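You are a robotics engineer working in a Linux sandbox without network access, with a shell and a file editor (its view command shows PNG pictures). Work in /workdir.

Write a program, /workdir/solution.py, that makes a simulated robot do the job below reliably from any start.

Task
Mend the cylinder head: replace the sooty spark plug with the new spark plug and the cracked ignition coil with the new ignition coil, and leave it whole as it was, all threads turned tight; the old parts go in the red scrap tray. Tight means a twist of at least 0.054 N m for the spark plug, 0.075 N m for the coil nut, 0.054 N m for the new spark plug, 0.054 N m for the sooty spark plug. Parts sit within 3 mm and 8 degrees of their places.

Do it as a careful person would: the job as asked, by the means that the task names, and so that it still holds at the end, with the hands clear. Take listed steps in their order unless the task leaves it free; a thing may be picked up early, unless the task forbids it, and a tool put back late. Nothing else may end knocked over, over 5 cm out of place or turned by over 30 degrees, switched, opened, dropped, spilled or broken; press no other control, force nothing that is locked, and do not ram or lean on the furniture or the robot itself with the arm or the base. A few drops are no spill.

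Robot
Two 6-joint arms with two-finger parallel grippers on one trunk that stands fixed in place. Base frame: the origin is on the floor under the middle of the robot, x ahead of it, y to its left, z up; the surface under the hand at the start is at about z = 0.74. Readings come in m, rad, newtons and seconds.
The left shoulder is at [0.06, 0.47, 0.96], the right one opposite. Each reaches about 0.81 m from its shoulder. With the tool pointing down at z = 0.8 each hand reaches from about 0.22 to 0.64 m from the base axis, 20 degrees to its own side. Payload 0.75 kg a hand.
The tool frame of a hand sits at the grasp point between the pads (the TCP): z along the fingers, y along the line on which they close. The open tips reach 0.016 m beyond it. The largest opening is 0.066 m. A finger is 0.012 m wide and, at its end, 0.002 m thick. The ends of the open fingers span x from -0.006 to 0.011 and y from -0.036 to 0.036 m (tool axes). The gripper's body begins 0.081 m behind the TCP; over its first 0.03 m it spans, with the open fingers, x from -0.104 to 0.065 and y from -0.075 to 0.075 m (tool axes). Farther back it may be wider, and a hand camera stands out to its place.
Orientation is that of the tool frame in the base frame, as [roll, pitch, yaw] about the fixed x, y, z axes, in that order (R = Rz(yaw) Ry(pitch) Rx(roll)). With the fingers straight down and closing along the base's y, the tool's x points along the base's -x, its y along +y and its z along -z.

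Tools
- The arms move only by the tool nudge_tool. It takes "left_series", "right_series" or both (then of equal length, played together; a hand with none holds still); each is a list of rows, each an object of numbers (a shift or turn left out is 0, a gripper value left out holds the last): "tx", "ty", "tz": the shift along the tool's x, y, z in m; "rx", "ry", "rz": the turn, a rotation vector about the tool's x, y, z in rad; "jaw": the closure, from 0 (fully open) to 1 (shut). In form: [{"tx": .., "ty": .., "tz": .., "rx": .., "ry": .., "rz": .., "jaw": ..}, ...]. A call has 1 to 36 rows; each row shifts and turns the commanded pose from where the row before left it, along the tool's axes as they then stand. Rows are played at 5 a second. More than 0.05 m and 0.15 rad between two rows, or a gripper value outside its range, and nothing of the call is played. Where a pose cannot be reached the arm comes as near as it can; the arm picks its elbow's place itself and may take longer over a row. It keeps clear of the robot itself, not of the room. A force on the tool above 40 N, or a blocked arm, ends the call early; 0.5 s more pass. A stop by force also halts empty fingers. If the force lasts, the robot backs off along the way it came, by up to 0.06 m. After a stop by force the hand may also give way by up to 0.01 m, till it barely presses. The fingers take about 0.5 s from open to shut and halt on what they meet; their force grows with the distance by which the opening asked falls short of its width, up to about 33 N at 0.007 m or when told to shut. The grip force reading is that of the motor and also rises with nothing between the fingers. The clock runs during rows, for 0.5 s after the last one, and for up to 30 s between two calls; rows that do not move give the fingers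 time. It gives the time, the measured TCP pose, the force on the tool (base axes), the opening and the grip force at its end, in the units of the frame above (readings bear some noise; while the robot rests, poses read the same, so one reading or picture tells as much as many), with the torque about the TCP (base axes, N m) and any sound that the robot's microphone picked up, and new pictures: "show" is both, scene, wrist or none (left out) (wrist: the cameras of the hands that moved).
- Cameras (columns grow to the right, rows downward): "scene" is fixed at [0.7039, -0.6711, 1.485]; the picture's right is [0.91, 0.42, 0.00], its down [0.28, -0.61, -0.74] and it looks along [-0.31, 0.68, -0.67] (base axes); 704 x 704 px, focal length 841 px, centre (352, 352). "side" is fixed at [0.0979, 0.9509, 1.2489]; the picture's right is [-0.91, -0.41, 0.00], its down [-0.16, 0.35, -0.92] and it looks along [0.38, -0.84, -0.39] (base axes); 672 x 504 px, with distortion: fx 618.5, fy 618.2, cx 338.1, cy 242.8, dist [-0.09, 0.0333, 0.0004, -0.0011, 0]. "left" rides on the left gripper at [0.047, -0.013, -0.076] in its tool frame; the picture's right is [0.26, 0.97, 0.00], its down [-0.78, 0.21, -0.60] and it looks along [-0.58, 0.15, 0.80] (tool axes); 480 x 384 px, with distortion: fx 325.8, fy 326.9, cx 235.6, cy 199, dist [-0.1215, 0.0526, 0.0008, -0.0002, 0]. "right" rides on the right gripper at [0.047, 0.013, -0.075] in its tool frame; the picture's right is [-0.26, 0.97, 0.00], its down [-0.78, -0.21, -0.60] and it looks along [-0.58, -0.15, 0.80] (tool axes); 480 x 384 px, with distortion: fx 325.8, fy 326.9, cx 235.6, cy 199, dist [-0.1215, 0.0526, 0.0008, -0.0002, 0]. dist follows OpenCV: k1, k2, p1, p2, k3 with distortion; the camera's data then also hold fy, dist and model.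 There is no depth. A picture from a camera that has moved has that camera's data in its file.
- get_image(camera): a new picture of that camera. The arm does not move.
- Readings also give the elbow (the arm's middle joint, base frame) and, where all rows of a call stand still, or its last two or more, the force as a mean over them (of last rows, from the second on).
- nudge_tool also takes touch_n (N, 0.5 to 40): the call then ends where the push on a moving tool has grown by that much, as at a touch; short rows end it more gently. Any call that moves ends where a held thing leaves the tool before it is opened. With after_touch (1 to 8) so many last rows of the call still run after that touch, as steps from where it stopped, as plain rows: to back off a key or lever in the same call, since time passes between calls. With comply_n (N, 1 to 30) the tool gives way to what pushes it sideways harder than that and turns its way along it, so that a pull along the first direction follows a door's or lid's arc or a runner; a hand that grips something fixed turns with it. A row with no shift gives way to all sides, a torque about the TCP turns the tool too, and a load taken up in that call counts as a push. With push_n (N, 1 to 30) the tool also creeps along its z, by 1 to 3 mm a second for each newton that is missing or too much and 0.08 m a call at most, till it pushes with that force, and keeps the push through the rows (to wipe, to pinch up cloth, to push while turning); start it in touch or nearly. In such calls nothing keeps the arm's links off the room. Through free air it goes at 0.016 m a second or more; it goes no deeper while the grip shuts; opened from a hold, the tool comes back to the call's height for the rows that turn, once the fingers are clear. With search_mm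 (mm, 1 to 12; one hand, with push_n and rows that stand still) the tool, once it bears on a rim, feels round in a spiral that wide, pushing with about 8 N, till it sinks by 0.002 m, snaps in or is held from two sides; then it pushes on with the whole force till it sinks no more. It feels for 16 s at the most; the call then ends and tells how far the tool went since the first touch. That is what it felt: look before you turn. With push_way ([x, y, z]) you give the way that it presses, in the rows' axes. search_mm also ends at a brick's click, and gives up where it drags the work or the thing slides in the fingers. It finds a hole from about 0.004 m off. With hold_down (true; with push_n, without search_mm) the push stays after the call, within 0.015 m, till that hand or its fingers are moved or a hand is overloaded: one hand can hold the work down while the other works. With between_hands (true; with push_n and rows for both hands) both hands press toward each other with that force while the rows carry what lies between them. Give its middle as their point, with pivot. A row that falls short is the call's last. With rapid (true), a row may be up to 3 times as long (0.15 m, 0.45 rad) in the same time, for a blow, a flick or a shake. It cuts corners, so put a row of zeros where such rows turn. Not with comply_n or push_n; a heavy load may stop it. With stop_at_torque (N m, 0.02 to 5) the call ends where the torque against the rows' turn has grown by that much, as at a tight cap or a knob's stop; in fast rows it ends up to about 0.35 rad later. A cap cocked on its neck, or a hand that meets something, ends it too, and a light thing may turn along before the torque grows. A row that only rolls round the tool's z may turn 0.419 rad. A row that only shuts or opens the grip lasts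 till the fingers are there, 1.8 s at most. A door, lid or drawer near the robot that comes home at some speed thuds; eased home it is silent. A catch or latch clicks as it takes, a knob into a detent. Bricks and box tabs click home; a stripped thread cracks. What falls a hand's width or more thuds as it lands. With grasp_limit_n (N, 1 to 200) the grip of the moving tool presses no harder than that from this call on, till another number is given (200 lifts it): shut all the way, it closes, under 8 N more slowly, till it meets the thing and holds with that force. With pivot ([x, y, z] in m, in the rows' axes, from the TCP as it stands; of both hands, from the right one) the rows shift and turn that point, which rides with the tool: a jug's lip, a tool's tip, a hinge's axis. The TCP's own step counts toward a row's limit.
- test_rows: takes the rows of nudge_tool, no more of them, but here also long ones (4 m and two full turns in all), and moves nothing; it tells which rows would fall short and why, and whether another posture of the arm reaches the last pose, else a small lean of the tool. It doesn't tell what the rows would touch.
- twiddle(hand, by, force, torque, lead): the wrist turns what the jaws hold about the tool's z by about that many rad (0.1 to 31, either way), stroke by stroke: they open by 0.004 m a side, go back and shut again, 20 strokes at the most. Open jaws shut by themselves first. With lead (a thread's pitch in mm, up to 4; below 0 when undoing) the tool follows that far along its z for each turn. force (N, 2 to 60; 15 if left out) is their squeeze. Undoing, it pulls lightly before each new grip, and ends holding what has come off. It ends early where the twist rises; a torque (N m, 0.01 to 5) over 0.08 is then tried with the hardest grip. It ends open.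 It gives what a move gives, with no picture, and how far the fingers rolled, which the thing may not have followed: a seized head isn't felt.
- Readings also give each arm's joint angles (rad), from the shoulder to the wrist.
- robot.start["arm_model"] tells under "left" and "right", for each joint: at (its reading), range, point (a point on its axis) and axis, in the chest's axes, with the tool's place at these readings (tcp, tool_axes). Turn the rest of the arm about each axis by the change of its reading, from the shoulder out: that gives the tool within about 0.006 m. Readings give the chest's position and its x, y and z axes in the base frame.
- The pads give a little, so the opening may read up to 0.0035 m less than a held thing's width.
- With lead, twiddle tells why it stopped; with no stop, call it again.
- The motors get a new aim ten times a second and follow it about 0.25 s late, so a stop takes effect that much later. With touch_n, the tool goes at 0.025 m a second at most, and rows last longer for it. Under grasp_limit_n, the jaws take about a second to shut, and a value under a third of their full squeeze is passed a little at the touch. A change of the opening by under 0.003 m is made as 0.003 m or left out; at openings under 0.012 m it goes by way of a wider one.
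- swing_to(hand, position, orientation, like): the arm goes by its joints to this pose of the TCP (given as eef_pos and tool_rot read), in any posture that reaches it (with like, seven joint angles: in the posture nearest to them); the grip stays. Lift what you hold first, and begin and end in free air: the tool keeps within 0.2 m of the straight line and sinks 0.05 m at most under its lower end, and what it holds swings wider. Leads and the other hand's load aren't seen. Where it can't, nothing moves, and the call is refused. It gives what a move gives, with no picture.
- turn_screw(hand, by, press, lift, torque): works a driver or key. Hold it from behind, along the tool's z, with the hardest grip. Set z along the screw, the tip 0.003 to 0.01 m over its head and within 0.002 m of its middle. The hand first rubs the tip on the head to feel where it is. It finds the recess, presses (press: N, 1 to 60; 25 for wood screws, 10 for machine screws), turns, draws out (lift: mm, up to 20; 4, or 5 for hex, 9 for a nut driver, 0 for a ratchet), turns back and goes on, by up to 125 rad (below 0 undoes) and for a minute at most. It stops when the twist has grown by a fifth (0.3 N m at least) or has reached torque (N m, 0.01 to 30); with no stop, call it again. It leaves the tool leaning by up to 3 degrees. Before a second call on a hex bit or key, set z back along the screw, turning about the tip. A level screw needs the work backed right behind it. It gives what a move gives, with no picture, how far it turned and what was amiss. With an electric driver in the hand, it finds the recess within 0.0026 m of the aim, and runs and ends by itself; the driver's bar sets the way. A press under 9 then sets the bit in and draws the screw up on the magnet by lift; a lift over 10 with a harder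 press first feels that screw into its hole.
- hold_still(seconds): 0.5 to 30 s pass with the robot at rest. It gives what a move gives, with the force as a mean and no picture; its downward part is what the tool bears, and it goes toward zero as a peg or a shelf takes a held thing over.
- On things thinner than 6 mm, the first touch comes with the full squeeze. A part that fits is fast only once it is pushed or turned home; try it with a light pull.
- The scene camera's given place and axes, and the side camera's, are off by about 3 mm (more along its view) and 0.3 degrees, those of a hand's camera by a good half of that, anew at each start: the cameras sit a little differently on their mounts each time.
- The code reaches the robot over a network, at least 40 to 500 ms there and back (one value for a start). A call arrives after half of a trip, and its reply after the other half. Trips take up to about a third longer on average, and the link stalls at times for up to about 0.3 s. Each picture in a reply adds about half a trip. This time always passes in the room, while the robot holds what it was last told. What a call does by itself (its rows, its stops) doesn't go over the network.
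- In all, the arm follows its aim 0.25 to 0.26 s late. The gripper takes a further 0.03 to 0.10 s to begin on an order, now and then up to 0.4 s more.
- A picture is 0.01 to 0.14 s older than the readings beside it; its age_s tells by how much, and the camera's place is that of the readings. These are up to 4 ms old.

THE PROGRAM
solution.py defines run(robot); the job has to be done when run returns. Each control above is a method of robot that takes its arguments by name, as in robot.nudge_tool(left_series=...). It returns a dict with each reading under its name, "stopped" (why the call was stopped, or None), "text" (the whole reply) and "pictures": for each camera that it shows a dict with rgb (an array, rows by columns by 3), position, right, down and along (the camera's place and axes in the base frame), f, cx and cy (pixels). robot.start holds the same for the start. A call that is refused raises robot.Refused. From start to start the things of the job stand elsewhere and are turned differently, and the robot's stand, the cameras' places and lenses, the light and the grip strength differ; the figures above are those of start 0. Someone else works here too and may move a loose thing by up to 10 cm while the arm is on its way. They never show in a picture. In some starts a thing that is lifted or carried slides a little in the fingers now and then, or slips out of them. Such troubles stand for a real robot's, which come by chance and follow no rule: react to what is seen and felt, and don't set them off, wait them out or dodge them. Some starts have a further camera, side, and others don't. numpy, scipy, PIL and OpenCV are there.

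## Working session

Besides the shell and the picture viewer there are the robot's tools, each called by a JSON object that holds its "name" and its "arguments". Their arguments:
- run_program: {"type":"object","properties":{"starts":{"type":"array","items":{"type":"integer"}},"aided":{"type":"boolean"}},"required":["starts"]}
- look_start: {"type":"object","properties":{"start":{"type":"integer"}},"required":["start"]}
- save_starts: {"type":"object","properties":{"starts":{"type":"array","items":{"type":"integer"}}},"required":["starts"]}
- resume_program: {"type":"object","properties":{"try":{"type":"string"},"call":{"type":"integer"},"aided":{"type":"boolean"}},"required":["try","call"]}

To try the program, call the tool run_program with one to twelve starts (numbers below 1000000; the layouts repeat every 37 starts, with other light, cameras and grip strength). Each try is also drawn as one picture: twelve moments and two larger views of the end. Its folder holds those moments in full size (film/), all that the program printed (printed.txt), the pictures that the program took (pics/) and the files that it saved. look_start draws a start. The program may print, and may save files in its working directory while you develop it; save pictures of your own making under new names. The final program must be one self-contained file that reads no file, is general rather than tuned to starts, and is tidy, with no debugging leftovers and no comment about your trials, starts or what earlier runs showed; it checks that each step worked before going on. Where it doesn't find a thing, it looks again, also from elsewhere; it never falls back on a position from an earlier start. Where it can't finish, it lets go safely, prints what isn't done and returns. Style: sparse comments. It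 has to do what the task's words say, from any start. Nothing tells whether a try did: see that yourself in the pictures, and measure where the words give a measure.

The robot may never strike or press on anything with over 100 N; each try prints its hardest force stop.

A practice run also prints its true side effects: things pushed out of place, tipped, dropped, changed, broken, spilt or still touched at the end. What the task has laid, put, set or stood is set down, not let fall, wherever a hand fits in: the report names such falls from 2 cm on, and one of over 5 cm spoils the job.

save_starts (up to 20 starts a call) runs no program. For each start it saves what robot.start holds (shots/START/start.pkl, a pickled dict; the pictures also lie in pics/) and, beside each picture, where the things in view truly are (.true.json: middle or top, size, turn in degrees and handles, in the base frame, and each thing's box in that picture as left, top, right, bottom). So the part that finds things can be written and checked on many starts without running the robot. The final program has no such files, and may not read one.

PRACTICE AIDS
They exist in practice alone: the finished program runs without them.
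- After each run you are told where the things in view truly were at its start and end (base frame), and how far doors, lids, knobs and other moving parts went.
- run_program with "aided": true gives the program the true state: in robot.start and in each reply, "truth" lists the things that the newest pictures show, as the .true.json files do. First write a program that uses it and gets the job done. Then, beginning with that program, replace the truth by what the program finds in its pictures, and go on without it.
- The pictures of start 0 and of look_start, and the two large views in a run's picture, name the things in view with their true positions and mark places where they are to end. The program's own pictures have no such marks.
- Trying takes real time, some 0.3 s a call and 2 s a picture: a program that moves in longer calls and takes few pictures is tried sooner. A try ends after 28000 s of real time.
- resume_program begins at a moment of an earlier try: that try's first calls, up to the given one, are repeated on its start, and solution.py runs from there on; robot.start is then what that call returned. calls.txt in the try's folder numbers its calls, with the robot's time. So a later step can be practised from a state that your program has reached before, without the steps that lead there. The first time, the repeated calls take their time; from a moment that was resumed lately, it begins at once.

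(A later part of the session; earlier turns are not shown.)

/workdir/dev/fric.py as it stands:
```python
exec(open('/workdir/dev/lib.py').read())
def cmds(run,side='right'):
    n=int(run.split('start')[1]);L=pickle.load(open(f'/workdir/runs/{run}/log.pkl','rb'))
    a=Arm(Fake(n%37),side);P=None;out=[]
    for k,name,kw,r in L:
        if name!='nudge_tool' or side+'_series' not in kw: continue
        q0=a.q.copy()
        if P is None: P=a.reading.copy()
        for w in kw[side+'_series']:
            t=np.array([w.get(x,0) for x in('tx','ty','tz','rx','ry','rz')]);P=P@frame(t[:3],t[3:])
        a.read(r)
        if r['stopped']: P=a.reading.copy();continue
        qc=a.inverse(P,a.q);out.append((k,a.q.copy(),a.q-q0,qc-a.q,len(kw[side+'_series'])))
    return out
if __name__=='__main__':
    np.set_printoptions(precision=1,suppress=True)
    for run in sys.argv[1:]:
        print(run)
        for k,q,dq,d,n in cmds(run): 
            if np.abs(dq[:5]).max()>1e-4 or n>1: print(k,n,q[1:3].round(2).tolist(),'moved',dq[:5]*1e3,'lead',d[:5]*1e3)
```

```bash
cd /workdir; cat src/c_arm.py
```

```text
class Trouble(Exception):
    """A step that could not be done."""


def downward(at, yaw=0.0, lean=(0, 0, 0)):
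    """Tool pose with the fingers down and the hand camera towards the robot at yaw 0, then leant by a rotation vector."""
    return frame(at, (frame(turn=lean) @ frame(turn=yaw * Z))[:3, :3] @ np.diag([-1.0, 1, -1]))


def between(a, b, share):
    step = frame(turn=share * rotvec(inv(a) @ b))
    return frame(a[:3, 3] + share * (b[:3, 3] - a[:3, 3]), (a @ step)[:3, :3])


def raised(pose, height):
    return frame(height * Z) @ pose


def outside(points, low, high):
    """Distance of points from a box, below zero inside it."""
    beyond = np.maximum(np.array(low) - points, points - np.array(high))
    return length(beyond.clip(0)) + beyond.max(-1).clip(max=0)


def heading(pose):
    return np.arctan2(pose[1, 0], pose[0, 0])


class Arm:
    """One arm. Its poses are true ones in the work frame, from the readings and what its camera has shown."""

    STRAY = spread(0.4, 0.12)
    OPEN = 0.066

    def __init__(self, robot, side):
        self.robot, self.side = robot, side
        start = robot.start
        model = start["arm_model"][side]
        self.joints = [k for k, (low, high) in enumerate(model["range"]) if high > low]
        chest = frame(start["chest position"], np.transpose(start["chest axes"]))
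        self.zero, self.limits = (np.array(model[key])[self.joints] for key in ("at", "range"))
        self.pivots = apply(chest, model["point"])[self.joints]
        self.axes = unit(np.array(model["axis"])[self.joints] @ chest[:3, :3].T)
        self.home = chest @ frame(model["tcp"], Rotation.from_matrix(np.transpose(model["tool_axes"])).as_matrix())
        # How far each joint's command is ahead of it, in units of its play, and the way in which it last ran.
        self.slack = self.way = np.zeros(6)
        self.held = None
        self.read(start)
        self.base = np.eye(4)
        self.nominal_mount = inv(self.reading) @ View(start["pictures"][side]).pose
        # Errors of the joints' zeros, the base in the work frame, the camera's mount and the pose of the moment.
        self.errors = np.zeros(24)
        self.cov = block_diag(np.diag(np.array([25, 8, 8, 50, 25, 45]) ** 2 * 1e-6),
                              spread((20, 20, 5), (0.3, 0.3, 4)), spread(2, 0.25), self.STRAY)

    def forward(self, q):
        pose, axes, pivots = np.eye(4), [], []
        for turn, axis, pivot in zip(Rotation.from_rotvec(self.axes * (q - self.zero)[:, None]).as_matrix(), self.axes, self.pivots):
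            axes.append(pose[:3, :3] @ axis)
            pivots.append(apply(pose, pivot))
            pose = pose @ frame(pivot - turn @ pivot, turn)
        pose = pose @ self.home
        return pose, np.vstack([np.cross(axes, pose[:3, 3] - pivots).T, np.transpose(axes)])

    def inverse(self, goal, q):
        scale = np.array([1, 1, 1, 0.2, 0.2, 0.2])
        for _ in range(60):
            pose, jacobian = self.forward(q)
            miss = scale * np.r_[goal[:3, 3] - pose[:3, 3], rotvec(goal @ inv(pose))]
            if length(miss) < 2e-6:
                return q
            jacobian = jacobian * scale[:, None]
            step = np.linalg.solve(jacobian.T @ jacobian + 1e-5 * np.eye(6), jacobian.T @ miss)
            q = np.clip(q + step * min(1, 0.3 / np.abs(step).max()), *self.limits.T)
        return None

    def read(self, reply):
        self.reply = reply
        self.reading = frame(reply[self.side + "_eef_pos"], Rotation.from_euler("xyz", reply[self.side + "_tool_rot"]).as_matrix())
        q = np.array(reply[self.side + "_joint angles"])[self.joints]
        exact = self.inverse(self.reading, q)
        self.q = q if exact is None else exact
        self.gap = reply[self.side + "_finger_gap"]

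    def pose_at(self, q, errors):
        return frame(errors[6:9], errors[9:12]) @ self.base @ self.forward(q + errors[:6])[0] @ frame(errors[18:21], errors[21:])

    def mount_at(self, errors):
        return frame(errors[12:15], errors[15:18]) @ self.nominal_mount

    @property
    def pose(self):
        return self.pose_at(self.q, self.errors)

    @property
    def camera(self):
        return self.pose @ self.mount_at(self.errors)

    def solve(self, goal, q=None):
        """Joint readings that put the tool at a pose, or None where it is out of easy reach."""
        e = self.errors
        q = self.inverse(inv(frame(e[6:9], e[9:12]) @ self.base) @ goal @ inv(frame(e[18:21], e[21:])), (self.q if q is None else q) + e[:6])
        if q is None:
            return None
        q = q - e[:6]
        room = np.array([0.05, 0.05, 0.2, 0.05, 0.05, 0.05])
        return q if ((q > self.limits[:, 0] + room) & (q < self.limits[:, 1] - room)).all() else None

    def learn(self, pose_of, view, shape, others=(), least=0.45, **options):
        """Fit a shape whose pose in the camera's frame depends on the errors, and refine them by it."""
        prior = pose_of(self.errors)
        slope = np.array([twist(inv(prior) @ pose_of(self.errors + 1e-6 * e)) for e in np.eye(24)]).T / 1e-6
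        cov = slope @ self.cov @ slope.T + spread(0.05, 0.02)
        fit = Fit(view, shape, prior, cov, others, **options)
        if fit.quality >= least:
            gain = self.cov @ slope.T @ np.linalg.inv(cov)
            for _ in range(3):
                self.errors = self.errors + gain @ twist(inv(pose_of(self.errors)) @ fit.pose)
            self.cov = self.cov - gain @ (cov - fit.cov) @ gain.T
        return fit

    def call(self, control, **arguments):
        before, q = self.reading, self.q
        self.read(getattr(self.robot, control)(**arguments))
        moved = twist(inv(before) @ self.reading)
        fade = np.r_[np.ones(18), np.full(6, 0.93 * np.exp(-(length(moved[:3]) + 0.1 * length(moved[3:])) / 0.06))]
        self.errors = self.errors * fade
        self.cov = self.cov * np.outer(fade, fade)
        self.cov[18:, 18:] += (1 - fade[-1] ** 2) * self.STRAY
        return self.q - q

    def play(self, q):
        """By how much friction keeps each joint behind its command. It grows with the load."""
        lever = np.abs(self.forward(q)[1][2]).clip(0.1)
        return np.array([1.3, 26 * lever[1], 22 * lever[2], 2, 3.5, 3]) * 1e-3

    def opening(self, gap):
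        return {"jaw": float(np.clip(1 - gap / self.OPEN, 0, 1))}

    @staticmethod
    def roll(angle, pace=0.415):
        count = int(np.ceil(abs(angle) / pace - 1e-9))
        return [{"rz": float(angle / max(count, 1))}] * count

    def spin(self, rows, **options):
        """Rows that only roll the hand and work the jaws. False if stopped early."""
        moved = self.call("nudge_tool", **{self.side + "_series": rows}, **options)
        moved[5] -= sum(row.get("rz", 0) for row in rows)
        free = not self.reply["stopped"]
        self.slack = free * (self.slack - moved / self.play(self.q))
        self.way = free * self.way * (np.abs(moved) < 0.003)
        return free

    def jaw(self, gap, **options):
        self.spin([self.opening(gap)], **options)

    def path(self, goals, pace, swing):
        """Joint angles for each row through these poses, on straight lines or by the joints, slowing at both ends."""
        path, pose = [self.q], self.pose
        for goal in goals:
            change = twist(inv(pose) @ goal)
            count = int(np.ceil(max(length(change[:3]) / pace, length(change[3:5]) / 0.09, abs(change[5]) / 0.1, 1e-6)))
            first, last = path[-1], self.solve(goal, path[-1]) if swing else path[-1]
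            for k in range(1, count + 1):
                if last is None:
                    return None
                share = k / count - 0.04 * np.sin(2 * np.pi * k / count)
                path.append(first + share * (last - first) if swing else self.solve(between(pose, goal, share), path[-1]))
                if path[-1] is None:
                    return None
            pose = goal
        return path

    def command(self, aims, rest=1, gap=None, **options):
        """Send the rows that take the joints' commands through these angles. False if stopped early."""
        poses = [self.forward(q)[0] for q in [self.q + self.slack * self.play(self.q), *aims]]
        steps = [twist(inv(a) @ b) for a, b in zip(poses, poses[1:])]
        rows = [dict(zip(("tx", "ty", "tz", "rx", "ry", "rz"), step.tolist())) for step in steps]
        if gap is not None:
            rows[0].update(self.opening(gap))
        rapid = any(length(step[:3]) > 0.049 or length(step[3:]) > 0.149 for step in steps)
        self.call("nudge_tool", **{self.side + "_series": rows + [{}] * rest}, rapid=bool(rapid), **options)
        free = not self.reply["stopped"] and "out of reach" not in self.reply["text"]
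        self.slack = free * (aims[-1] - self.q) / self.play(self.q)
        self.way = free * self.way
        return free

    def follow(self, path, **options):
        """Go through these joint angles, taking up a joint's play wherever it turns round."""
        slack = first = self.slack
        low = np.where(self.way < 0, slack, np.minimum(slack, -1))
        high = np.where(self.way > 0, slack, np.maximum(slack, 1))
        aims = []
        for a, b in zip(path, path[1:]):
            slack = np.clip(slack + (b - a) / 0.001, low, high)
            aims.append(b + slack * self.play(b))
        if not self.command(aims, **options):
            return False
        way = (slack == high).astype(int) - (slack == low)
        ran = (self.q - path[max(len(path) - 5, 0)]) * way
        self.way = np.where(ran > 0.002, way, self.way * (slack == first))
        self.slack = np.where(ran > 0.025, way, self.slack)
        return True

    def move(self, *goals, pace=0.03, swing=False, show="none", **options):
        """Go through these poses. False if stopped early."""
        path = self.path(goals, pace, swing)
        if path is None:
            raise Trouble("a pose is out of reach")
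        while len(path) > 33:
            if not self.follow(path[:25], **options):
                return False
            path = [self.q] + path[25:]
        return self.follow(path, show=show, **options)

    def ease(self):
        """Stop pushing or pulling."""
        self.command([self.q], rest=0)
        self.way = np.zeros(6)

    def miss(self, goal):
        return np.r_[goal[:3, 3] - self.pose[:3, 3], rotvec(goal @ inv(self.pose))]

    def trim(self, goal, within=0.5, ahead=0.0):
        """Bring a point ahead of the TCP over its goal with the waist and the wrist alone, as they have little play."""
        weights = np.array([1, 1, 0, 0.01, 0.01, 0.05]) / MM
        point = frame(ahead * Z)
        for _ in range(3):
            def miss(q):
                pose, wanted = self.pose_at(q, self.errors) @ point, goal @ point
                return weights * np.r_[wanted[:3, 3] - pose[:3, 3], rotvec(wanted @ inv(pose))]
            now, light = miss(self.q), np.eye(6)[[0, 3, 4, 5]]
            slope = np.array([now - miss(self.q + 1e-5 * e) for e in light]).T / 1e-5
            step = np.linalg.lstsq(slope, now, rcond=None)[0]
            if length(slope @ step) < within or not self.follow([self.q, self.q + step @ light]):
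                break

    def descend(self, goal, **options):
        """Go down to a pose in two stages, so that the heavy joints needn't turn round to correct it."""
        if self.miss(goal)[2] < -0.008:
            self.go(raised(goal, 0.004), pace=0.01)
        self.go(goal, pace=0.004, **options)

    def view(self):
        if self.side not in self.reply.get("pictures", {}):
            self.reply = dict(self.reply, pictures=self.robot.get_image(camera=self.side)["pictures"])
        view = View(self.reply["pictures"][self.side])
        view.up = self.camera[2, :3]
        return view

    def fingers(self):
        return Shape(finger_solids(self.gap)), inv(self.mount_at(self.errors))

    def in_hand(self):
        things = [self.fingers()]
        if self.held:
            things.append((self.held.shape, things[0][1] @ self.held.pose))
        return things

    def on_plane(self, view, pixels, height):
        camera = self.camera
        rays = view.ray(pixels) @ camera[:3, :3].T
        return camera[:3, 3] + rays * ((height - camera[2, 3]) / np.minimum(rays[..., 2], -0.05))[..., None]

    def see(self, shape, pose, cov, **options):
        """Fit a thing near a pose in the work frame."""
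        camera = self.camera
        fit = Fit(self.view(), shape, inv(camera) @ pose, cov, self.in_hand(), **options)
        fit.pose = camera @ fit.pose
        return fit

    def see_held(self, cov):
        """Fit the held part, given the covariance of its slip in the tool frame."""
        part, (fingers, hand) = self.held, self.fingers()
        grip = inv(part.pose) @ frame(0.012 * Z)
        lever = np.block([[grip[:3, :3], np.cross(grip[:3, 3], grip[:3, :3].T).T], [np.zeros((3, 3)), grip[:3, :3]]])
        fit = Fit(self.view(), part.shape, hand @ part.pose, lever @ cov @ lever.T, [(fingers, hand)], reach=8)
        if fit.quality > 0.45:
            part.pose = inv(hand) @ fit.pose
        return fit

    def footprint(self, mask, dark, half, height):
        """The likeliest pose of an oblong of one colour on the bench, and the share of it that shows."""
        cell, view, camera = 0.003, self.view(), self.camera
        xs, ys = (camera[k, 3] + np.arange(-150, 151) * cell for k in (0, 1))
        points = apply(inv(camera), np.stack([*np.meshgrid(xs, ys), np.full((301, 301), height)], -1))
        pixels = np.where(points[..., 2:] > 0.7 * length(points)[..., None], view.pixel(points), -9).astype(np.float32)
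        votes = cv2.remap(np.where(mask, 1, np.where(dark, 0, -1)).astype(np.float32), pixels[..., 0], pixels[..., 1], cv2.INTER_LINEAR)
        reach = int(length(half) / cell) + 6
        grid = np.stack(np.meshgrid(*[np.arange(-reach, reach + 1) * cell] * 2), -1)
        best, share = None, -1
        for yaw in np.arange(-90, 90, 5) * DEG:
            beyond = outside(grid @ frame(turn=yaw * Z)[:2, :2], -half, half)
            kernel = np.where(beyond < 0, 1, np.where(beyond < 5 * cell, -1, 0)).astype(np.float32)
            score = cv2.filter2D(votes, -1, kernel, borderType=cv2.BORDER_CONSTANT) / (kernel > 0).sum()
            row, column = np.unravel_index(score.argmax(), score.shape)
            if score.max() > share:
                best, share = frame((xs[column], ys[row], 0), yaw * Z), score.max()
        return best, share

    def go(self, *goals, **options):
        if not self.move(*goals, **options):
            raise Trouble("the arm was stopped on its way: %s" % self.reply["stopped"])

    def travel(self, goal, **options):
        """Go to a pose over everything on the bench."""
        pose = self.pose
        hang = 0.016 if self.held is None else apply(self.held.pose, self.held.shape.points)[:, 2].max()
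        line = np.linspace(pose[:2, 3], goal[:2, 3], 20)
        height = hang + (0.178 if outside(line, (-0.05, -0.05), (0.095, 0.22)).min() < 0.085 else 0.09)
        self.go(*[raised(p, height - p[2, 3]) for p in (pose, goal) if p[2, 3] < height - 0.003], goal, **options)

    def take(self, part, width=None):
        """Shut the fingers on a part; True where something of its width is between them."""
        self.jaw(0)
        if not -0.003 < self.gap - (width or part.width) < 0.005:
            return False
        pose = inv(self.pose) @ part.pose
        self.held, part.pose, part.place, self.width = part, pose, "hand", self.gap
        return True

    def release(self, place, gap):
        part, self.held = self.held, None
        part.pose, part.place = self.pose @ part.pose, place
        self.jaw(gap)

    def holding(self):
        return self.gap > self.width - 0.003

    def calibrate(self):
        """Find how the camera sits on the hand from the fingers' outline at several openings."""
        good = 0
        for gap in (self.OPEN, 0.024, 0.045, self.OPEN):
            self.jaw(gap, show="wrist")
            fit = self.learn(lambda e: inv(self.mount_at(e)), self.view(), self.fingers()[0], least=0.7, reach=5 if good else 20)
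            good += fit.quality >= 0.7
        return good >= 2
```

```bash
cd /workdir; cat src/d_task.py; echo -----------; cat dev/x.py; echo ----------; cat dev/harness.py; cat dev/mk.sh dev/dr.sh dev/dry.py dev/lib.py
```

```text
class Part:
    """A loose part. Its pose is in the work frame, or in the tool's while it is held."""

    def __init__(self, name, solids, grip, width, pose=None):
        self.name, self.solids, self.shape = name, solids, Shape(solids)
        self.grip, self.width, self.pose = grip, width, pose
        self.place = "block" if pose is None else "head"


class Job:
    def __init__(self, robot):
        self.right, self.left = Arm(robot, "right"), Arm(robot, "left")
        nut_grip, coil_grip, plug_grip = (downward(np.array(at) * MM, np.pi) for at in ((0, 0, 19), (-3, 0, -6), (0, 0, 65)))
        self.nut = Part("coil nut", nut_solids(), nut_grip, 13 * MM, NUT_SEAT)
        self.old_coil = Part("cracked ignition coil", coil_solids(False), coil_grip, 30 * MM, COIL_SEAT)
        self.old_plug = Part("sooty spark plug", plug_solids(False), plug_grip, 10.4 * MM, PLUG_SEAT)
        self.new_coil = Part("new ignition coil", coil_solids(bare=True), coil_grip, 30 * MM)
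        self.new_plug = Part("new spark plug", plug_solids(), plug_grip, 10.4 * MM)
        self.parts = [self.nut, self.old_coil, self.old_plug, self.new_plug, self.new_coil]
        self.base = self.block = self.tray = None

    def head(self):
        return Shape(head_solids() + [solid for part in self.parts if part.place == "head" for solid in placed(part.solids, part.pose)])

    def spares(self):
        homes = ((self.new_plug, PLUG_IN_BLOCK), (self.new_coil, COIL_IN_BLOCK))
        return Shape(block_solids() + [solid for part, home in homes if part.place == "block" for solid in placed(part.solids, home)])

    def from_base(self, *point):
        return apply(self.base, point)

    def see_head(self, arm=None, **options):
        arm = arm or self.right
        return arm.learn(lambda e: inv(arm.pose_at(arm.q, e) @ arm.mount_at(e)), arm.view(), self.head(), arm.in_hand(), **options)

    def find_head(self):
        arm = self.right
        self.left.go(downward((0.3, 0.46, 1.08), -0.3), pace=0.04)
        arm.go(downward((0.36, -0.42, 1.05)), pace=0.04)
        arm.calibrate()
        for x, y in ((0.34, -0.14), (0.38, -0.22), (0.3, -0.05), (0.42, -0.3)):
            arm.go(downward((x, y, 1.05)), pace=0.04, rest=2, show="wrist")
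            view = arm.view()
            hue, saturation, _ = hues(view)
            best = None
            for patch in blobs((hue > 9) & (hue < 27) & (saturation > 0.45), 150)[:4]:
                spot = arm.on_plane(view, patch.mean(0), 0.895)
                for yaw in np.array([0, -15, 15, -30, 30]) * DEG:
                    pose = inv(arm.camera) @ frame(spot - 0.155 * Z, yaw * Z)
                    fit = Fit(view, self.head(), pose, spread((20, 20, 10), (4, 4, 8)), arm.in_hand(), search=20, reach=12)
                    if fit.count > 300 and (best is None or fit.quality > best.quality):
                        best = fit
                    if best and best.quality > 0.6:
                        break
            if best and best.quality > 0.55:
                found = arm.camera @ best.pose
                top = apply(found, 0.15 * Z)
                arm.base = inv(frame(top - 0.15 * Z, rotvec(found) * Z))
                self.see_head(start=best.pose, reach=3)
                return
        raise Trouble("the cylinder head was not found")

    def survey_head(self):
        arm = self.right
        for at, yaw in (((-0.05, 0.02, 0.24), -40), ((-0.03, -0.03, 0.21), 85), ((-0.04, -0.01, 0.2), 30)):
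            arm.go(downward(at, yaw * DEG), rest=2, show="wrist")
            self.see_head(search=16)
        turn = frame(turn=(heading(arm.base) + arm.errors[11] + arm.errors[0]) * Z)
        self.base = frame(arm.pose[:3, 3] - apply(turn, arm.reading[:3, 3])) @ turn

    def ready_left(self):
        """Tie the left arm to the work frame by views of the head."""
        arm = self.left
        arm.calibrate()
        arm.base = self.base
        good = 0
        for x, y, yaw in ((0.33, 0.2, -60), (0.3, 0.12, -20), (0.36, 0.12, -95), (0.3, 0.15, -50)):
            arm.go(downward(self.from_base(x, y, 1.02), yaw * DEG), pace=0.04, rest=2, show="wrist")
            good += self.see_head(arm, search=16 if good else 40, reach=5 if good else 12, least=0.55).quality >= 0.55
            if good == 2:
                return
        raise Trouble("the left camera did not find the head")

    def see_block(self):
        """Look for the block in the present view; True where it was found."""
        arm = self.right
        if self.block is not None:
            fit = arm.see(self.spares(), self.block, spread((4, 4, 3), (0.6, 0.6, 3)), reach=10)
            if fit.quality > 0.55 and fit.count > 100:
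                self.block = fit.pose
                return True
        hue, saturation, value = hues(arm.view())
        wood = (hue > 22) & (hue < 45) & (saturation > 0.3)
        pose, share = arm.footprint(wood, value < 0.4, BLOCK_HALF + 0.002, 0.02)
        if share < 0.3:
            return False
        fits = [arm.see(self.spares(), pose @ frame(turn=yaw * Z), spread((10, 10, 4), (0.7, 0.7, 6)), search=12, reach=10) for yaw in (0, np.pi)]
        fit = max(fits, key=lambda fit: fit.quality)
        if fit.quality > 0.5:
            self.block = fit.pose
        return fit.quality > 0.5

    def find_block(self):
        for x, y, yaw in ((0.27, -0.3, 0), (0.3, -0.42, 0), (0.3, -0.2, 0), (0.4, -0.35, 0)):
            self.right.travel(downward(self.from_base(x, y, 1.04), yaw), pace=0.04, gap=Arm.OPEN, rest=2, show="wrist")
            if self.see_block():
                return
        raise Trouble("the spares block was not found")

    def see_tray(self, least):
        hue, saturation, value = hues(self.left.view())
        red = (np.abs(hue + 2) < 14) & (saturation > 0.25)
        pose, share = self.left.footprint(red, value < 0.4, TRAY_HALF, TRAY_RIM)
        if share > least:
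            self.tray = pose
        return share > least

    def find_tray(self):
        for x, y, yaw in ((0.3, 0.33, -50), (0.27, 0.3, 0), (0.36, 0.4, -80), (0.28, 0.18, 0)):
            self.left.go(downward(self.from_base(x, y, 1.04), yaw * DEG), pace=0.04, rest=2, show="wrist")
            if self.see_tray(0.5):
                return
        raise Trouble("the scrap tray was not found")

    def reach_for(self, grip, gap, look, hover=0.022):
        """Bring the open fingers round a part, steered by what the camera shows on the way down."""
        arm = self.right
        arm.travel(raised(grip(), hover), gap=gap, rest=2, show="wrist")
        look()
        if length(arm.miss(grip())[:2]) > 0.003:
            arm.go(raised(grip(), hover - 0.003), rest=2, show="wrist")
            look()
        arm.trim(grip(), within=1.5)
        arm.descend(grip())
        arm.trim(grip())

    def strokes(self, part, angle, count=1, **options):
        """Turn a part: open, roll back, grip and roll on. It ends gripping; False where it was stopped."""
        arm = self.right
        return arm.spin(([arm.opening(part.width + 0.006)] + arm.roll(-angle) + [arm.opening(0)] + arm.roll(angle)) * count, **options)

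    def lifts(self, height=0.007):
        """Pull lightly at what the fingers grip; True where it comes along."""
        arm = self.right
        start = arm.pose
        arm.move(raised(start, height), pace=0.004, rest=2)
        if arm.pose[2, 3] - start[2, 3] > 0.55 * height and arm.reply["right_mean force"][2] > -8:
            return True
        arm.ease()
        return False

    def undo_nut(self):
        arm, nut, sweep = self.right, self.nut, 47 * DEG

        def grip(turns=0, yaw=-5 * DEG):
            return raised(NUT_SEAT, min(turns * 1.25, 7) * MM) @ frame(turn=yaw * Z) @ nut.grip

        self.reach_for(grip, 0.02, self.see_head)
        arm.spin([arm.opening(0)] + arm.roll(-sweep / 2 - 5 * DEG, 0.15))
        for turns in range(1, 12):
            if not self.strokes(nut, -sweep, 6):
                arm.jaw(0.019)
                arm.go(grip(turns - 0.5, sweep / 2))
                continue
            if turns >= 5:
                nut.pose = raised(NUT_SEAT, min(turns * 1.25, 7) * MM)
                arm.take(nut)
                if self.lifts():
                    return
                arm.release("head", 0.019)
            else:
                arm.jaw(0.019)
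            arm.go(grip(turns, sweep / 2))
            arm.trim(grip(turns, sweep / 2), within=0.8)
        raise Trouble("the nut did not come off")

    def park_nut(self):
        arm = self.right
        spots = np.array(list(itertools.product(np.arange(-0.12, 0.07, 0.02), np.arange(-0.34, -0.14, 0.02), [0])))
        room = np.minimum(outside(apply(inv(self.block), spots)[:, :2], -BLOCK_HALF, BLOCK_HALF), spots[:, 0] - self.from_base(0.22, 0, 0)[0])
        spot = spots[np.argmax(np.minimum(room, 0.08) - 0.1 * length(spots))]
        goal = frame(spot, np.pi * Z) @ self.nut.grip
        arm.travel(raised(goal, 0.015))
        arm.move(raised(goal, -0.006), pace=0.004, touch_n=4)
        arm.release("bench", 0.035)
        arm.go(raised(arm.pose, 0.04), rest=2, show="wrist")

    def pull_coil(self):
        arm, coil = self.right, self.old_coil
        self.reach_for(lambda: COIL_SEAT @ coil.grip, 0.046, self.see_head, hover=0.03)
        if not arm.take(coil):
            raise Trouble("the fingers missed the coil")
        start = arm.pose
        arm.move(raised(start, 0.02), pace=0.004, rest=2)
        arm.go(raised(start, 0.05), pace=0.008, rest=2, show="wrist")

    def plug_yaw(self):
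        """The hand's yaw over the plug at which the wrist is in the middle of its range."""
        return self.right.solve(downward((0, 0, 0.125)), self.right.q * [1, 1, 1, 1, 1, 0])[5]

    def undo_plug(self):
        arm, plug, sweep = self.right, self.old_plug, 300 * DEG
        middle = self.plug_yaw()

        def grip(turns=0, yaw=0):
            return raised(PLUG_SEAT, turns * MM) @ frame(turn=(middle + yaw - np.pi) * Z) @ plug.grip

        arm.travel(downward((-0.02, -0.01, 0.2), 0.3), gap=0.04, rest=2, show="wrist")
        self.see_head()
        self.reach_for(grip, 0.02, self.see_head, hover=0.026)
        arm.spin([arm.opening(0)] + arm.roll(-0.3, 0.1))
        arm.spin(arm.roll(0.3 - sweep / 2))
        for stroke in range(1, 20):
            if not self.strokes(plug, -sweep):
                raise Trouble("the plug could not be turned")
            turns = (stroke + 0.5) * sweep / (2 * np.pi)
            if turns >= 2:
                plug.pose = raised(PLUG_SEAT, turns * MM)
                arm.take(plug)
                if self.lifts():
                    arm.go(raised(arm.pose, 0.025), pace=0.01)
                    arm.go(raised(arm.pose, 0.03))
                    arm.spin(arm.roll(sweep / 2), show="wrist")
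                    return
                arm.release("head", 0.018)
            else:
                arm.jaw(0.018)
            arm.go(grip(turns, sweep / 2))
        raise Trouble("the plug did not come out")

    def hand_over(self):
        """Pass the right hand's part to the left one, which takes it crosswise."""
        right, left, part = self.right, self.left, self.right.held
        at, width = ((0, 0, -0.045), 0.018) if part is self.old_coil else ((0, 0, 0.027), 0.014)
        short = 0.004 if part is self.old_coil else 0.007
        meeting = self.from_base(0.3, 0, 0.97)
        offer = downward(meeting, 0, 45 * DEG * X) @ frame(-apply(part.pose, at))
        right.travel(downward((min(offer[0, 3], -0.06), 0, 0.25)))
        right.go(offer, rest=2, show="wrist")
        right.see_held(spread((2, 0.5, 3), (0.5, 5, 2)))

        def grip(pose):
            return downward(apply(pose, at), -90 * DEG, -45 * DEG * X) @ frame(-short * Z)

        pose = right.pose @ part.pose
        left.go(grip(pose) @ frame(-0.08 * Z), grip(pose) @ frame(-0.035 * Z), gap=Arm.OPEN, rest=2, show="wrist")
        both = Shape(part.solids + placed(finger_solids(right.gap), inv(part.pose)))
        fit = left.see(both, pose, spread(4, 1.5), search=20, reach=8)
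        if fit.quality > 0.5:
            pose = fit.pose
        left.go(grip(pose) @ frame(-0.006 * Z), pace=0.012)
        left.go(grip(pose), pace=0.006)
        in_right, part.pose = part.pose, pose
        if not left.take(part, width):
            part.pose = in_right
            raise Trouble("the left hand missed the " + part.name)
        right.held = None
        right.jaw(part.width + 0.016)
        right.go(right.pose @ frame(-0.05 * Z), pace=0.02)
        right.go(downward((min(offer[0, 3], -0.06), -0.03, 0.25)), gap=Arm.OPEN)

    def discard(self):
        arm, part = self.left, self.left.held
        side = 1 if part is self.old_coil else -1
        yaw = -50 * DEG
        arm.go(downward(apply(self.tray, (0, 0, 0.22)) + (-0.04, 0.05, 0), yaw), rest=2, show="wrist")
        self.see_tray(0.25)
        body = apply(part.pose, part.shape.points)
        goal = downward(apply(self.tray, (0, side * 0.035, 0)), yaw) @ frame(-(body.min(0) + body.max(0)) / 2 * [1, 1, 0])
        goal = raised(goal, TRAY_FLOOR + max(body[:, 2].max(), 0.016))
        arm.go(raised(goal, 0.05), raised(goal, 0.012))
        arm.move(raised(goal, -0.006), pace=0.004, touch_n=4)
        arm.release("tray", arm.width + 0.02)
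        arm.go(raised(arm.pose, 0.05), downward(apply(self.tray, (0, 0, 0.26)) + (-0.04, 0.05, 0), yaw), rest=2, show="wrist")

    def fetch_spare(self, part, home):
        arm = self.right

        def grip():
            pose = self.block @ home
            part.pose = frame(pose[:3, 3], np.pi * Z) if part is self.new_plug else pose
            return part.pose @ part.grip

        arm.travel(raised(grip(), 0.07), gap=Arm.OPEN, pace=0.04, rest=2, show="wrist")
        if not self.see_block():
            self.find_block()
        self.reach_for(grip, part.width + 0.024, self.see_block, hover=0.028)
        if not arm.take(part):
            raise Trouble("the fingers missed the " + part.name)
        arm.go(raised(arm.pose, 0.04), pace=0.008, rest=2, show="wrist")
-----------
def lag(arm): return float(arm.slack[5]*3e-3*7)
def screw_plug(job):
    arm=job.right;plug=job.new_plug
    arm.see_held(spread((2,.5,2),(.5,4,.1)))
    mid=job.plug_yaw();sweep=300*DEG
    def goal(z,yaw=0): return frame((0,0,z),(mid+yaw-np.pi)*Z)@inv(plug.pose)
    arm.travel(goal(.085),rest=2,show='wrist');job.see_head();arm.see_held(spread((1,.5,1),(.5,2,.1)))
    T('in hand',mm(plug.pose),tilt(plug.pose))
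    arm.descend(goal(.072),rest=2,show='wrist');job.see_head();arm.trim(goal(.072),ahead=.065)
    checkpoint(job,'plugover')
    arm.move(goal(.058),pace=.002,touch_n=5,rest=2,show='wrist');T('plug at',mm(arm.pose@plug.pose));job.see_head()
    arm.move(raised(arm.pose,-.002),rest=2);arm.spin(arm.roll(sweep/2));T('plug at',mm(arm.pose@plug.pose))
    for i in range(3):
        if not job.lifts(): break
        T('not engaged')
        arm.move(goal(.058,0),pace=.002,touch_n=5,rest=2);arm.move(raised(arm.pose,-.003*(i+1)),rest=2);arm.spin(arm.roll(-sweep/2));arm.spin(arm.roll(sweep));T('plug at',mm(arm.pose@plug.pose))
    z=arm.pose[2,3];arm.release('head',.018)
    for i in range(16):
        arm.go(downward((0,0,max(z-.001*i,.123)),mid-sweep/2))
        if not job.strokes(plug,sweep,stop_at_torque=.08): break
        T('lag',lag(arm));arm.jaw(.018)
    for i in range(4): arm.spin([{'rz':0.02},{},{}]);T('lag',lag(arm))
    arm.jaw(.018);arm.go(raised(arm.pose,.05));arm.spin(arm.roll(-arm.q[5]));plug.pose=PLUG_SEAT
def push_coil(job):
    arm=job.right;coil=job.new_coil
    arm.see_held(spread((2,.5,2),(.5,4,1)))
    def goal(z): return raised(COIL_SEAT,z)@inv(coil.pose)
    arm.travel(goal(.046),rest=2,show='wrist');job.see_head();arm.see_held(spread((1,.5,1),(.5,2,1)))
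    T('in hand',mm(coil.pose),tilt(coil.pose))
    arm.descend(goal(.036),rest=2,show='wrist');job.see_head();arm.trim(goal(.036),ahead=.06)
    checkpoint(job,'coilover')
    arm.move(goal(.015),pace=.004,touch_n=8,rest=2,show='wrist');job.see_head();arm.trim(goal(.015),ahead=.02)
    for z in (.008,.002,-.002,-.004,-.004):
        arm.move(goal(z),pace=.003,rest=2);T('coil at',mm(arm.pose@coil.pose))
    arm.ease();arm.release('head',.046);coil.pose=COIL_SEAT;arm.go(raised(arm.pose,.04),rest=2,show='wrist');job.see_head()
def fit_nut(job):
    arm=job.right;nut=job.nut;sweep=47*DEG
    def look():
        fit=arm.see(nut.shape,nut.pose,spread((4,4,.5),(.1,.1,.1)),search=20,reach=6)
        if fit.quality>.4: nut.pose=frame((*fit.pose[:2,3],0),np.pi*Z)
    nut.pose=frame((*nut.pose[:2,3],0),np.pi*Z)
    arm.travel(raised(nut.pose@nut.grip,.08),gap=.05,pace=.04,rest=2,show='wrist');look()
    job.reach_for(lambda:nut.pose@nut.grip,.035,look)
    arm.take(nut);arm.go(raised(arm.pose,.03),rest=2,show='wrist');arm.see_held(spread((2,.5,2),(.5,4,.1)))
    def goal(z,yaw=0): return raised(NUT_SEAT,z)@frame(turn=yaw*Z)@inv(nut.pose)
    arm.travel(goal(.025),rest=2,show='wrist');job.see_head();arm.see_held(spread((1,.5,1),(.5,2,.1)))
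    T('in hand',mm(nut.pose),tilt(nut.pose))
    arm.descend(goal(.014,sweep/2),rest=2,show='wrist');job.see_head();arm.trim(goal(.014,sweep/2),ahead=.019)
    checkpoint(job,'nutover')
    arm.move(goal(0,sweep/2),pace=.002,touch_n=5,rest=2,show='wrist');T('nut at',mm(arm.pose@nut.pose))
    arm.move(raised(arm.pose,-.002),rest=2);arm.spin(arm.roll(sweep));T('nut at',mm(arm.pose@nut.pose))
    arm.release('head',.019)
    def grip(z): return raised(NUT_SEAT,z)@frame(turn=-sweep/2*Z)@nut.grip
    for i in range(10):
        arm.go(grip(max(.007-.00125*(i+.5),0)));arm.trim(grip(0),within=.8)
        if not job.strokes(nut,sweep,6,stop_at_torque=.1): break
        arm.jaw(.019)
    for i in range(3): arm.spin([{'rz':0.02},{},{}]);T('lag',lag(arm))
    arm.jaw(.019);arm.go(raised(arm.pose,.04),rest=2,show='wrist');nut.pose=NUT_SEAT;job.see_head()
def run(robot):
    job=begin(robot);arm=job.right
    try:
        job.find_head()
        job.survey_head();job.find_block();job.ready_left();job.find_tray()
        checkpoint(job,'a');job.undo_nut();arm.see_held(spread((2,.5,2),(.5,4,.1)));checkpoint(job,'b');job.park_nut()
        checkpoint(job,'c');job.pull_coil();checkpoint(job,'d');job.hand_over();job.discard()
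        checkpoint(job,'e');job.undo_plug();checkpoint(job,'f');job.hand_over();job.discard()
        checkpoint(job,'g');arm.go(downward((-.02,-.01,.17),.3),rest=2,show='wrist');job.see_head();arm.go(downward((0,0,.17),-.6),rest=2,show='wrist');job.see_head()
        job.fetch_spare(job.new_plug,PLUG_IN_BLOCK);screw_plug(job)
        checkpoint(job,'h');job.fetch_spare(job.new_coil,COIL_IN_BLOCK);push_coil(job);checkpoint(job,'i')
        fit_nut(job)
    finally: end()
----------

import pickle as _pk, os as _os, time as _tm, traceback as _tb, sys as _sys
np.set_printoptions(precision=1, suppress=True, linewidth=200)
_LOG=[]; _N=[0]; _F=open('trace.txt','a'); _PIC=[]; _O=[None]; _LAST={}
def T(*a): print(*a,file=_F,flush=True)
def mm(T_): return np.r_[T_[:3,3]/MM]
def tilt(T_): return np.array([T_[0,2],T_[1,2]])/DEG
def _truth(r):
    out=[]
    if _O[0] is None: return out
    for t in r.get('truth',[]):
        if 'centre' not in t or t['name'] in('spark plug','ignition coil'): continue
        c=(np.array(t['centre'])-_O[0])/MM
        if t['name']=='coil nut' and abs(c[2]-146)<2 and min(abs(c[1]-60),abs(c[1]-142))<2: continue
        k=''.join(w[0] for w in t['name'].split()).upper();v=f"{c[0]:.0f},{c[1]:.0f},{c[2]:.0f} y{t['yaw']:.0f} t{t['tilt']}"
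        if _LAST.get(k)!=v: out.append(f'{k}<{v}>')
        _LAST[k]=v
    return out
class Spy:
    def __init__(s,robot): s._r=robot; s.start=robot.start; s.Refused=robot.Refused
    def __getattr__(s,n):
        def f(**k):
            _N[0]+=1
            r=getattr(s._r,n)(**k); _LOG.append((_N[0],n,k,r))
            extra=[l[:90] for l in r['text'].split('\n') if l and not l.startswith(('time_s','left_','right_','chest','right joints','left joints','stops so','head pan','taken'))]
            sd='left' if 'left_series' in k or 'left' in k.values() else 'right'
            fr=_sys._getframe();who=[]
            while fr:
                if isinstance(fr.f_locals.get('self'),Job): who.append(fr.f_code.co_name)
                fr=fr.f_back
            kk=' '.join(f'{len(b)}r' if 'series' in a else f'{a[:5]}={b}' for a,b in k.items() if b is not False and a not in('show','hand','camera'))
            if 'time_s' in r: T(f"#{_N[0]} {r['time_s']:.0f}s {sd[0].upper()} {who[0] if who else ''} {n[:2] if n!='nudge_tool' else ''} {kk} g{r[sd+'_finger_gap']*1e3:.1f} F{np.round(r[sd+'_wrist_force']).astype(int)} T{r[sd+'_ft_torque'][2]}"+(f" z{r[sd+'_eef_pos'][2]*1e3-740:.1f} r{r[sd+'_joint angles'][6]:.2f}" if any('rz' in w and len(w)==1 for w in k.get(sd+'_series',[])) else ''),*extra,*_truth(r))
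            else: T(f'#{_N[0]} pic',*_truth(r))
            return r
        return f
def _overlay(view,fit):
    k=2;im=(255*(cv2.resize(view.rgb[...,::-1],None,fx=k,fy=k,interpolation=cv2.INTER_CUBIC)/255.)**0.7).astype(np.uint8)
    key=view.rgb[::40,::40].tobytes()
    if _PIC and _PIC[0]==key: im=_PIC[1]
    o=fit.outline;off,st,_=o.match(fit.pose,1.5)
    for u,a,s in zip(o.project(fit.pose)[0],off,st):
        cv2.circle(im,tuple(np.round(((u+0.5)*k-0.5)*16).astype(int)),14,(0,255,0) if s>0.3 and abs(a)<0.9 else (0,0,255),-1,cv2.LINE_AA,4)
    _PIC[:]=[key,im];_os.makedirs('ov',exist_ok=True);cv2.imwrite(f'ov/{_N[0]:03d}.jpg',im)
_fi=Fit.__init__
def _fit(s,view,shape,prior,cov,*a,**k):
    _fi(s,view,shape,prior,cov,*a,**k)
    if s.count:
        if s.quality>0.3 or not k.get('search'): _overlay(view,s)
        T(f'    fit{len(shape.planes)} n{s.count} q{s.quality:.2f} d',twist(inv(prior)@s.pose)/([MM]*3+[DEG]*3))
Fit.__init__=_fit
_mv=Arm.move
def _move(s,*g,**k):
    ok=_mv(s,*g,**k);T('    at',mm(s.pose),'miss',mm(s.pose)-mm(g[-1]),f'{length(rotvec(s.pose@inv(g[-1])))/DEG:.1f}');return ok
Arm.move=_move
_tr=Arm.trim
def _trim(s,g,**k):
    _tr(s,g,**k);T('    trim miss',mm(s.pose)-mm(g),f'{length(rotvec(s.pose@inv(g)))/DEG:.1f}')
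Arm.trim=_trim
_fp=Arm.footprint
def _foot(s,*a):
    p,sh=_fp(s,*a);T('    footprint',mm(p),f'{heading(p)/DEG:.0f} {sh:.2f}');return p,sh
Arm.footprint=_foot
class _P(_pk.Pickler):
    def persistent_id(s,o): return 'robot' if isinstance(o,Spy) else o.__name__ if isinstance(o,type) and globals().get(o.__name__) is o and o.__name__ in('Job','Arm','Part','Shape') else None
def checkpoint(job,name):
    _P(open(f'ck_{name}.pkl','wb')).dump((_N[0],_O[0],job));T('CHECKPOINT',name,_N[0])
def begin(robot,ck=None):
    robot=Spy(robot)
    if ck is None:
        h=[t for t in robot.start.get('truth',[]) if t['name']=='cylinder head']
        _O[0]=np.array(h[0]['centre'])-[.022,.082,.074] if h else None
        T(*_truth(robot.start))
        return Job(robot)
    class U(_pk.Unpickler):
        def persistent_load(s,i): return robot if i=='robot' else globals()[i]
    _N[0],_O[0],job=U(open('/workdir/runs/'+ck,'rb')).load()
    return job
def end():
    if _sys.exc_info()[0]: T(_tb.format_exc())
    _pk.dump(_LOG,open('log.pkl','wb'))
#!/bin/sh
cd /workdir; cat src/a_vision.py src/b_models.py src/c_arm.py src/d_task.py dev/harness.py $1 > solution.py; python3 -m py_compile solution.py
#!/bin/sh
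cd /workdir; for s in "$@"; do echo "== $s" $(python3 dev/dry.py $s 2>/tmp/dry_err); grep -A1 'solution.py' /tmp/dry_err | grep -v "^--\|File" | head -4 | cut -c1-170; tail -1 /tmp/dry_err; grep -B2 Traceback /tmp/dry/trace.txt | cut -c1-150; done
"""kinematic dry run of solution.py with a dummy robot (catches typos)"""
import sys,os,pickle,numpy as np
os.makedirs('/tmp/dry',exist_ok=True);os.chdir('/tmp/dry');open('trace.txt','w')
G={'__name__':'sol'};exec(compile(open('/workdir/solution.py').read(),'solution.py','exec'),G);globals().update({k:v for k,v in G.items() if k[0]!='_'})
import json,glob
n=int(sys.argv[1]);start=pickle.load(open(f'/workdir/shots/{n}/start.pkl','rb'))
start['truth']=json.load(open(glob.glob(f'/workdir/shots/{n}/pics/*scene*.true.json')[0]))['things']
O=np.array([t for t in start['truth'] if t['name']=='cylinder head'][0]['centre'])-[.022,.082,.074]
B=[t for t in start['truth'] if t['name']=='spares block'][0];BP=frame((*(B['centre']-O)[:2],0),(B['yaw']+90)*DEG*Z)
class R:
    class Refused(Exception): pass
    def __init__(s):
        s.start=start;s.r=dict(start,text='',stopped=None);s.k={h:Arm(s,h) for h in('left','right')};s.q={h:a.q for h,a in s.k.items()}
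    def get_image(s,camera): return dict(pictures=start['pictures'],text='')
    def nudge_tool(s,rapid=False,**k):
        r=dict(s.r);r['right_mean force']=r['left_mean force']=[0,0,0]
        for h,a in s.k.items():
            rows=k.get(h+'_series')
            if rows is None: continue
            assert 1<=len(rows)<=36,len(rows)
            P=a.forward(s.q[h])[0]
            for w in rows:
                t=np.array([w.get(x,0) for x in('tx','ty','tz','rx','ry','rz')]);m=3 if rapid else 1
                assert length(t[:3])<=.05*m and (length(t[3:])<=.15*m or not t[:5].any() and abs(t[5])<=.419),t
                P=P@frame(t[:3],t[3:]);q=a.inverse(P,s.q[h]);assert q is not None,'reach';s.q[h]=q;r['time_s']+=.2
                if 'jaw' in w: r[h+'_finger_gap']=max(.066*(1-w['jaw']),getattr(s,'w',.013))
            r['time_s']+=.8;r[h+'_eef_pos']=P[:3,3];r[h+'_tool_rot']=Rotation.from_matrix(P[:3,:3]).as_euler('xyz');r[h+'_joint angles']=np.insert(s.q[h],2,0)
        s.r=r;return r
rb=R()
Arm.play=lambda s,q:np.full(6,1e-6)
def fit(s,view,shape,prior,cov,*a,**k): s.pose,s.cov,s.quality,s.count=prior,cov,.9,999
Fit.__init__=fit
def fh(s): s.left.go(downward((0.3,0.46,1.08),-0.3),pace=0.04);s.right.go(downward((0.34,-0.14,1.05)));s.right.base=frame(-O)
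Job.find_head=fh
Arm.footprint=lambda s,m,d,half,h:(BP if half[1]<.08 else frame((-.043,.362,0)),.9)
tk=Arm.take
def take(s,p,width=None): rb.w=width or p.width;x=tk(s,p,width);rb.w=.0;return x
Arm.take=take
if 'lifts' in dir(Job):
    lf=Job.lifts;Job.lifts=lambda s,h=.007:lf(s,h) and s.right.held is not s.new_plug or s.right.go(raised(s.right.pose,-h))
run(rb);print('time',rb.r['time_s'])
import pickle,sys
exec(''.join(open('/workdir/src/'+f).read() for f in('a_vision.py','b_models.py','c_arm.py','d_task.py')))
np.set_printoptions(precision=3,suppress=True,linewidth=200)
class Fake:
    def __init__(s,n): s.start=pickle.load(open(f'/workdir/shots/{n}/start.pkl','rb'))
```

```bash
cd /workdir; ls runs runs/012_start1 runs/013*; cat dev/id.py; cat dev/fric3.py dev/fric4.py; wc runs/012_start1/trace.txt
```

```text
runs:
003_start0
004_start24
005_start25
006_start1
006_start10
006_start11
006_start22
006_start5
006_start7
007_start25
008_start25
009_start25
010_start25
011_start10
011_start23
011_start25
011_start8
012_start1
012_start10
012_start23
012_start8
013_start23
013_start8

runs/012_start1:
calls.txt
ck_a.pkl
ck_b.pkl
ck_c.pkl
ck_coilover.pkl
ck_d.pkl
ck_e.pkl
ck_f.pkl
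ck_g.pkl
ck_h.pkl
ck_i.pkl
ck_nutover.pkl
ck_plugover.pkl
film
film.png
log.pkl
ov
pics
printed.txt
solution.py
trace.txt

runs/013_start23:
calls.txt
film
film.png
log.pkl
pics
printed.txt
solution.py
trace.txt

runs/013_start8:
calls.txt
film
film.png
log.pkl
pics
printed.txt
solution.py
trace.txt
def run(robot):
    job=begin(robot);arm=job.right;rb=arm.robot
    job.left.go(downward((0.3,0.46,1.08),-0.3),pace=0.04)
    for at in ((.38,-.12,1.0),(.49,-.16,1.0)):
        arm.go(downward(np.add(at,(0,0,.04))),rest=3)
        z=[0.0];p0=arm.reading[:3,3].copy();q0=arm.q.copy()
        def do(tag,dz,rest=1,extra=[]):
            r=rb.nudge_tool(right_series=[{'tz':-float(d)*MM} for d in dz]+extra+[{}]*rest);z[0]+=sum(dz);arm.read(r)
            print(tag,f'cmd {z[0]:.1f}',(arm.reading[:3,3]-p0)/MM,np.round((np.array(r['right_joint angles'])[[0,1,3,4,5]]-q0[:5])*1e3).astype(int))
        do('down',[-8]*5);do('wait',[],10)
        for i in range(9): do('u',[2.5])
        for i in range(9): do('d',[-2.5])
        do('up',[8]*4);do('wait',[],10);do('down',[-8]*4)
        st=[{'jaw':.7},{'rz':.4},{'rz':.4},{'jaw':1},{'rz':-.4},{'rz':-.4}]
        do('shake',[],0,st*2);do('shake',[],0,st*2)
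        do('up',[8]*4);do('shake',[],0,st*2)
        do('down',[-8]*4);do('dither',[14,0,-25,0,19,0,-13,0,7,-2])
        do('up',[8]*4);do('dither',[-14,0,25,0,-19,0,13,0,-7,2])
        do('down',[-8]*4);do('dither2',[25,-45,35,-25,15,-7,2])
        do('up',[8]*4);do('dither2',[25,-45,35,-25,15,-7,2])
        do('fastdown',[-32]);do('fastup',[32]);do('slowdown',[-2]*16);do('slowup',[2]*16)
    end()
import sys;args=sys.argv[1:];sys.argv=sys.argv[:1];__name__='x'
exec(open('/workdir/dev/fric.py').read())
np.set_printoptions(precision=2,suppress=True)
def table(run,side='right'):
    L={l[0]:l for l in pickle.load(open(f'/workdir/runs/{run}/log.pkl','rb'))}
    a=Arm(Fake(int(run.split('start')[1])%37),side);out=[]
    for k,q,dq,d,n in cmds(run,side):
        r=L[k][3];J=a.forward(q)[1];F=r.get(side+'_mean force',r[side+'_wrist_force'])
        out.append(dict(k=k,q=q,dq=dq,d=d,n=n,tau=-J.T@np.r_[F,r[side+'_ft_torque']],J=J,rows=L[k][2][side+'_series'],F=F))
    return out
if args:
  for run in args:
    D=table(run);res=[]
    for j in range(6):
        x=np.array([(b['d'][j]-a['d'][j],b['tau'][j]-a['tau'][j]) for a,b in zip(D,D[1:]) if b['k']==a['k']+1 and np.abs(b['dq'][:5]).max()<.06])
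        kp=x[:,0]@x[:,1]/(x[:,0]@x[:,0]);res.append(f'{kp:.0f}(±{np.std(x[:,1]/kp-x[:,0])*1e3:.1f})')
    print(run,*res)
import sys;args=sys.argv[1:];sys.argv=sys.argv[:1];__name__='x'
exec(open('/workdir/dev/fric.py').read())
def data(run,side='right'):
    n=int(run.split('start')[1]);L=pickle.load(open(f'/workdir/runs/{run}/log.pkl','rb'))
    a=Arm(Fake(n%37),side);P=None;out=[];seg=0
    for k,name,kw,r in L:
        if name!='nudge_tool' or side+'_series' not in kw: continue
        q0=a.q.copy()
        if P is None: P=a.reading.copy();qq=a.q
        Q=[qq]
        for w in kw[side+'_series']:
            t=np.array([w.get(x,0) for x in('tx','ty','tz','rx','ry','rz')])
            if not t.any(): continue
            P=P@frame(t[:3],t[3:]);x=a.inverse(P,Q[-1]);Q.append(Q[-1] if x is None else x)
        a.read(r);qq=Q[-1]
        if r['stopped'] or 'out of reach' in r['text']: P=a.reading.copy();qq=a.q;seg+=1;continue
        Q=np.array(Q);s=np.zeros(6)
        for j in range(6):
            d=Q[-1,j]-Q[::-1,j];i=np.argmax(np.abs(d)>.045)
            if np.abs(d[i])>.045 and (d[:i]*np.sign(d[i])>=-1e-3).all(): s[j]=np.sign(d[i])
        if abs(r[side+'_wrist_force'][2])<5: out.append(dict(k=k,seg=seg,q=a.q.copy(),s=s,L=Q[-1]-a.q,J=a.forward(a.q)[1],v=(Q[-1]-Q[-2] if len(Q)>1 else 0*s),raw=np.array(r[side+'_joint angles'])[[0,1,3,4,5,6]]))
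    return out
np.set_printoptions(precision=1,suppress=True)
for run in args:
    D=[d for d in data(run) if d['s'][[1,2]].all()];print(run,len(D))
    for j in (1,2,4):
        segs=sorted({d['seg'] for d in D})
        A=np.array([[d['s'][1],d['s'][2],d['s'][4],d['q'][1],d['q'][2]]+[d['seg']==g for g in segs] for d in D],float);b=np.array([d['L'][j] for d in D])*1e3
        x=np.linalg.lstsq(A,b,rcond=None)[0];print('  ',j,x[:3],x[3:5],x[5:],f'{np.std(A@x-b):.1f}')
  572  7531 40064 runs/012_start1/trace.txt
```

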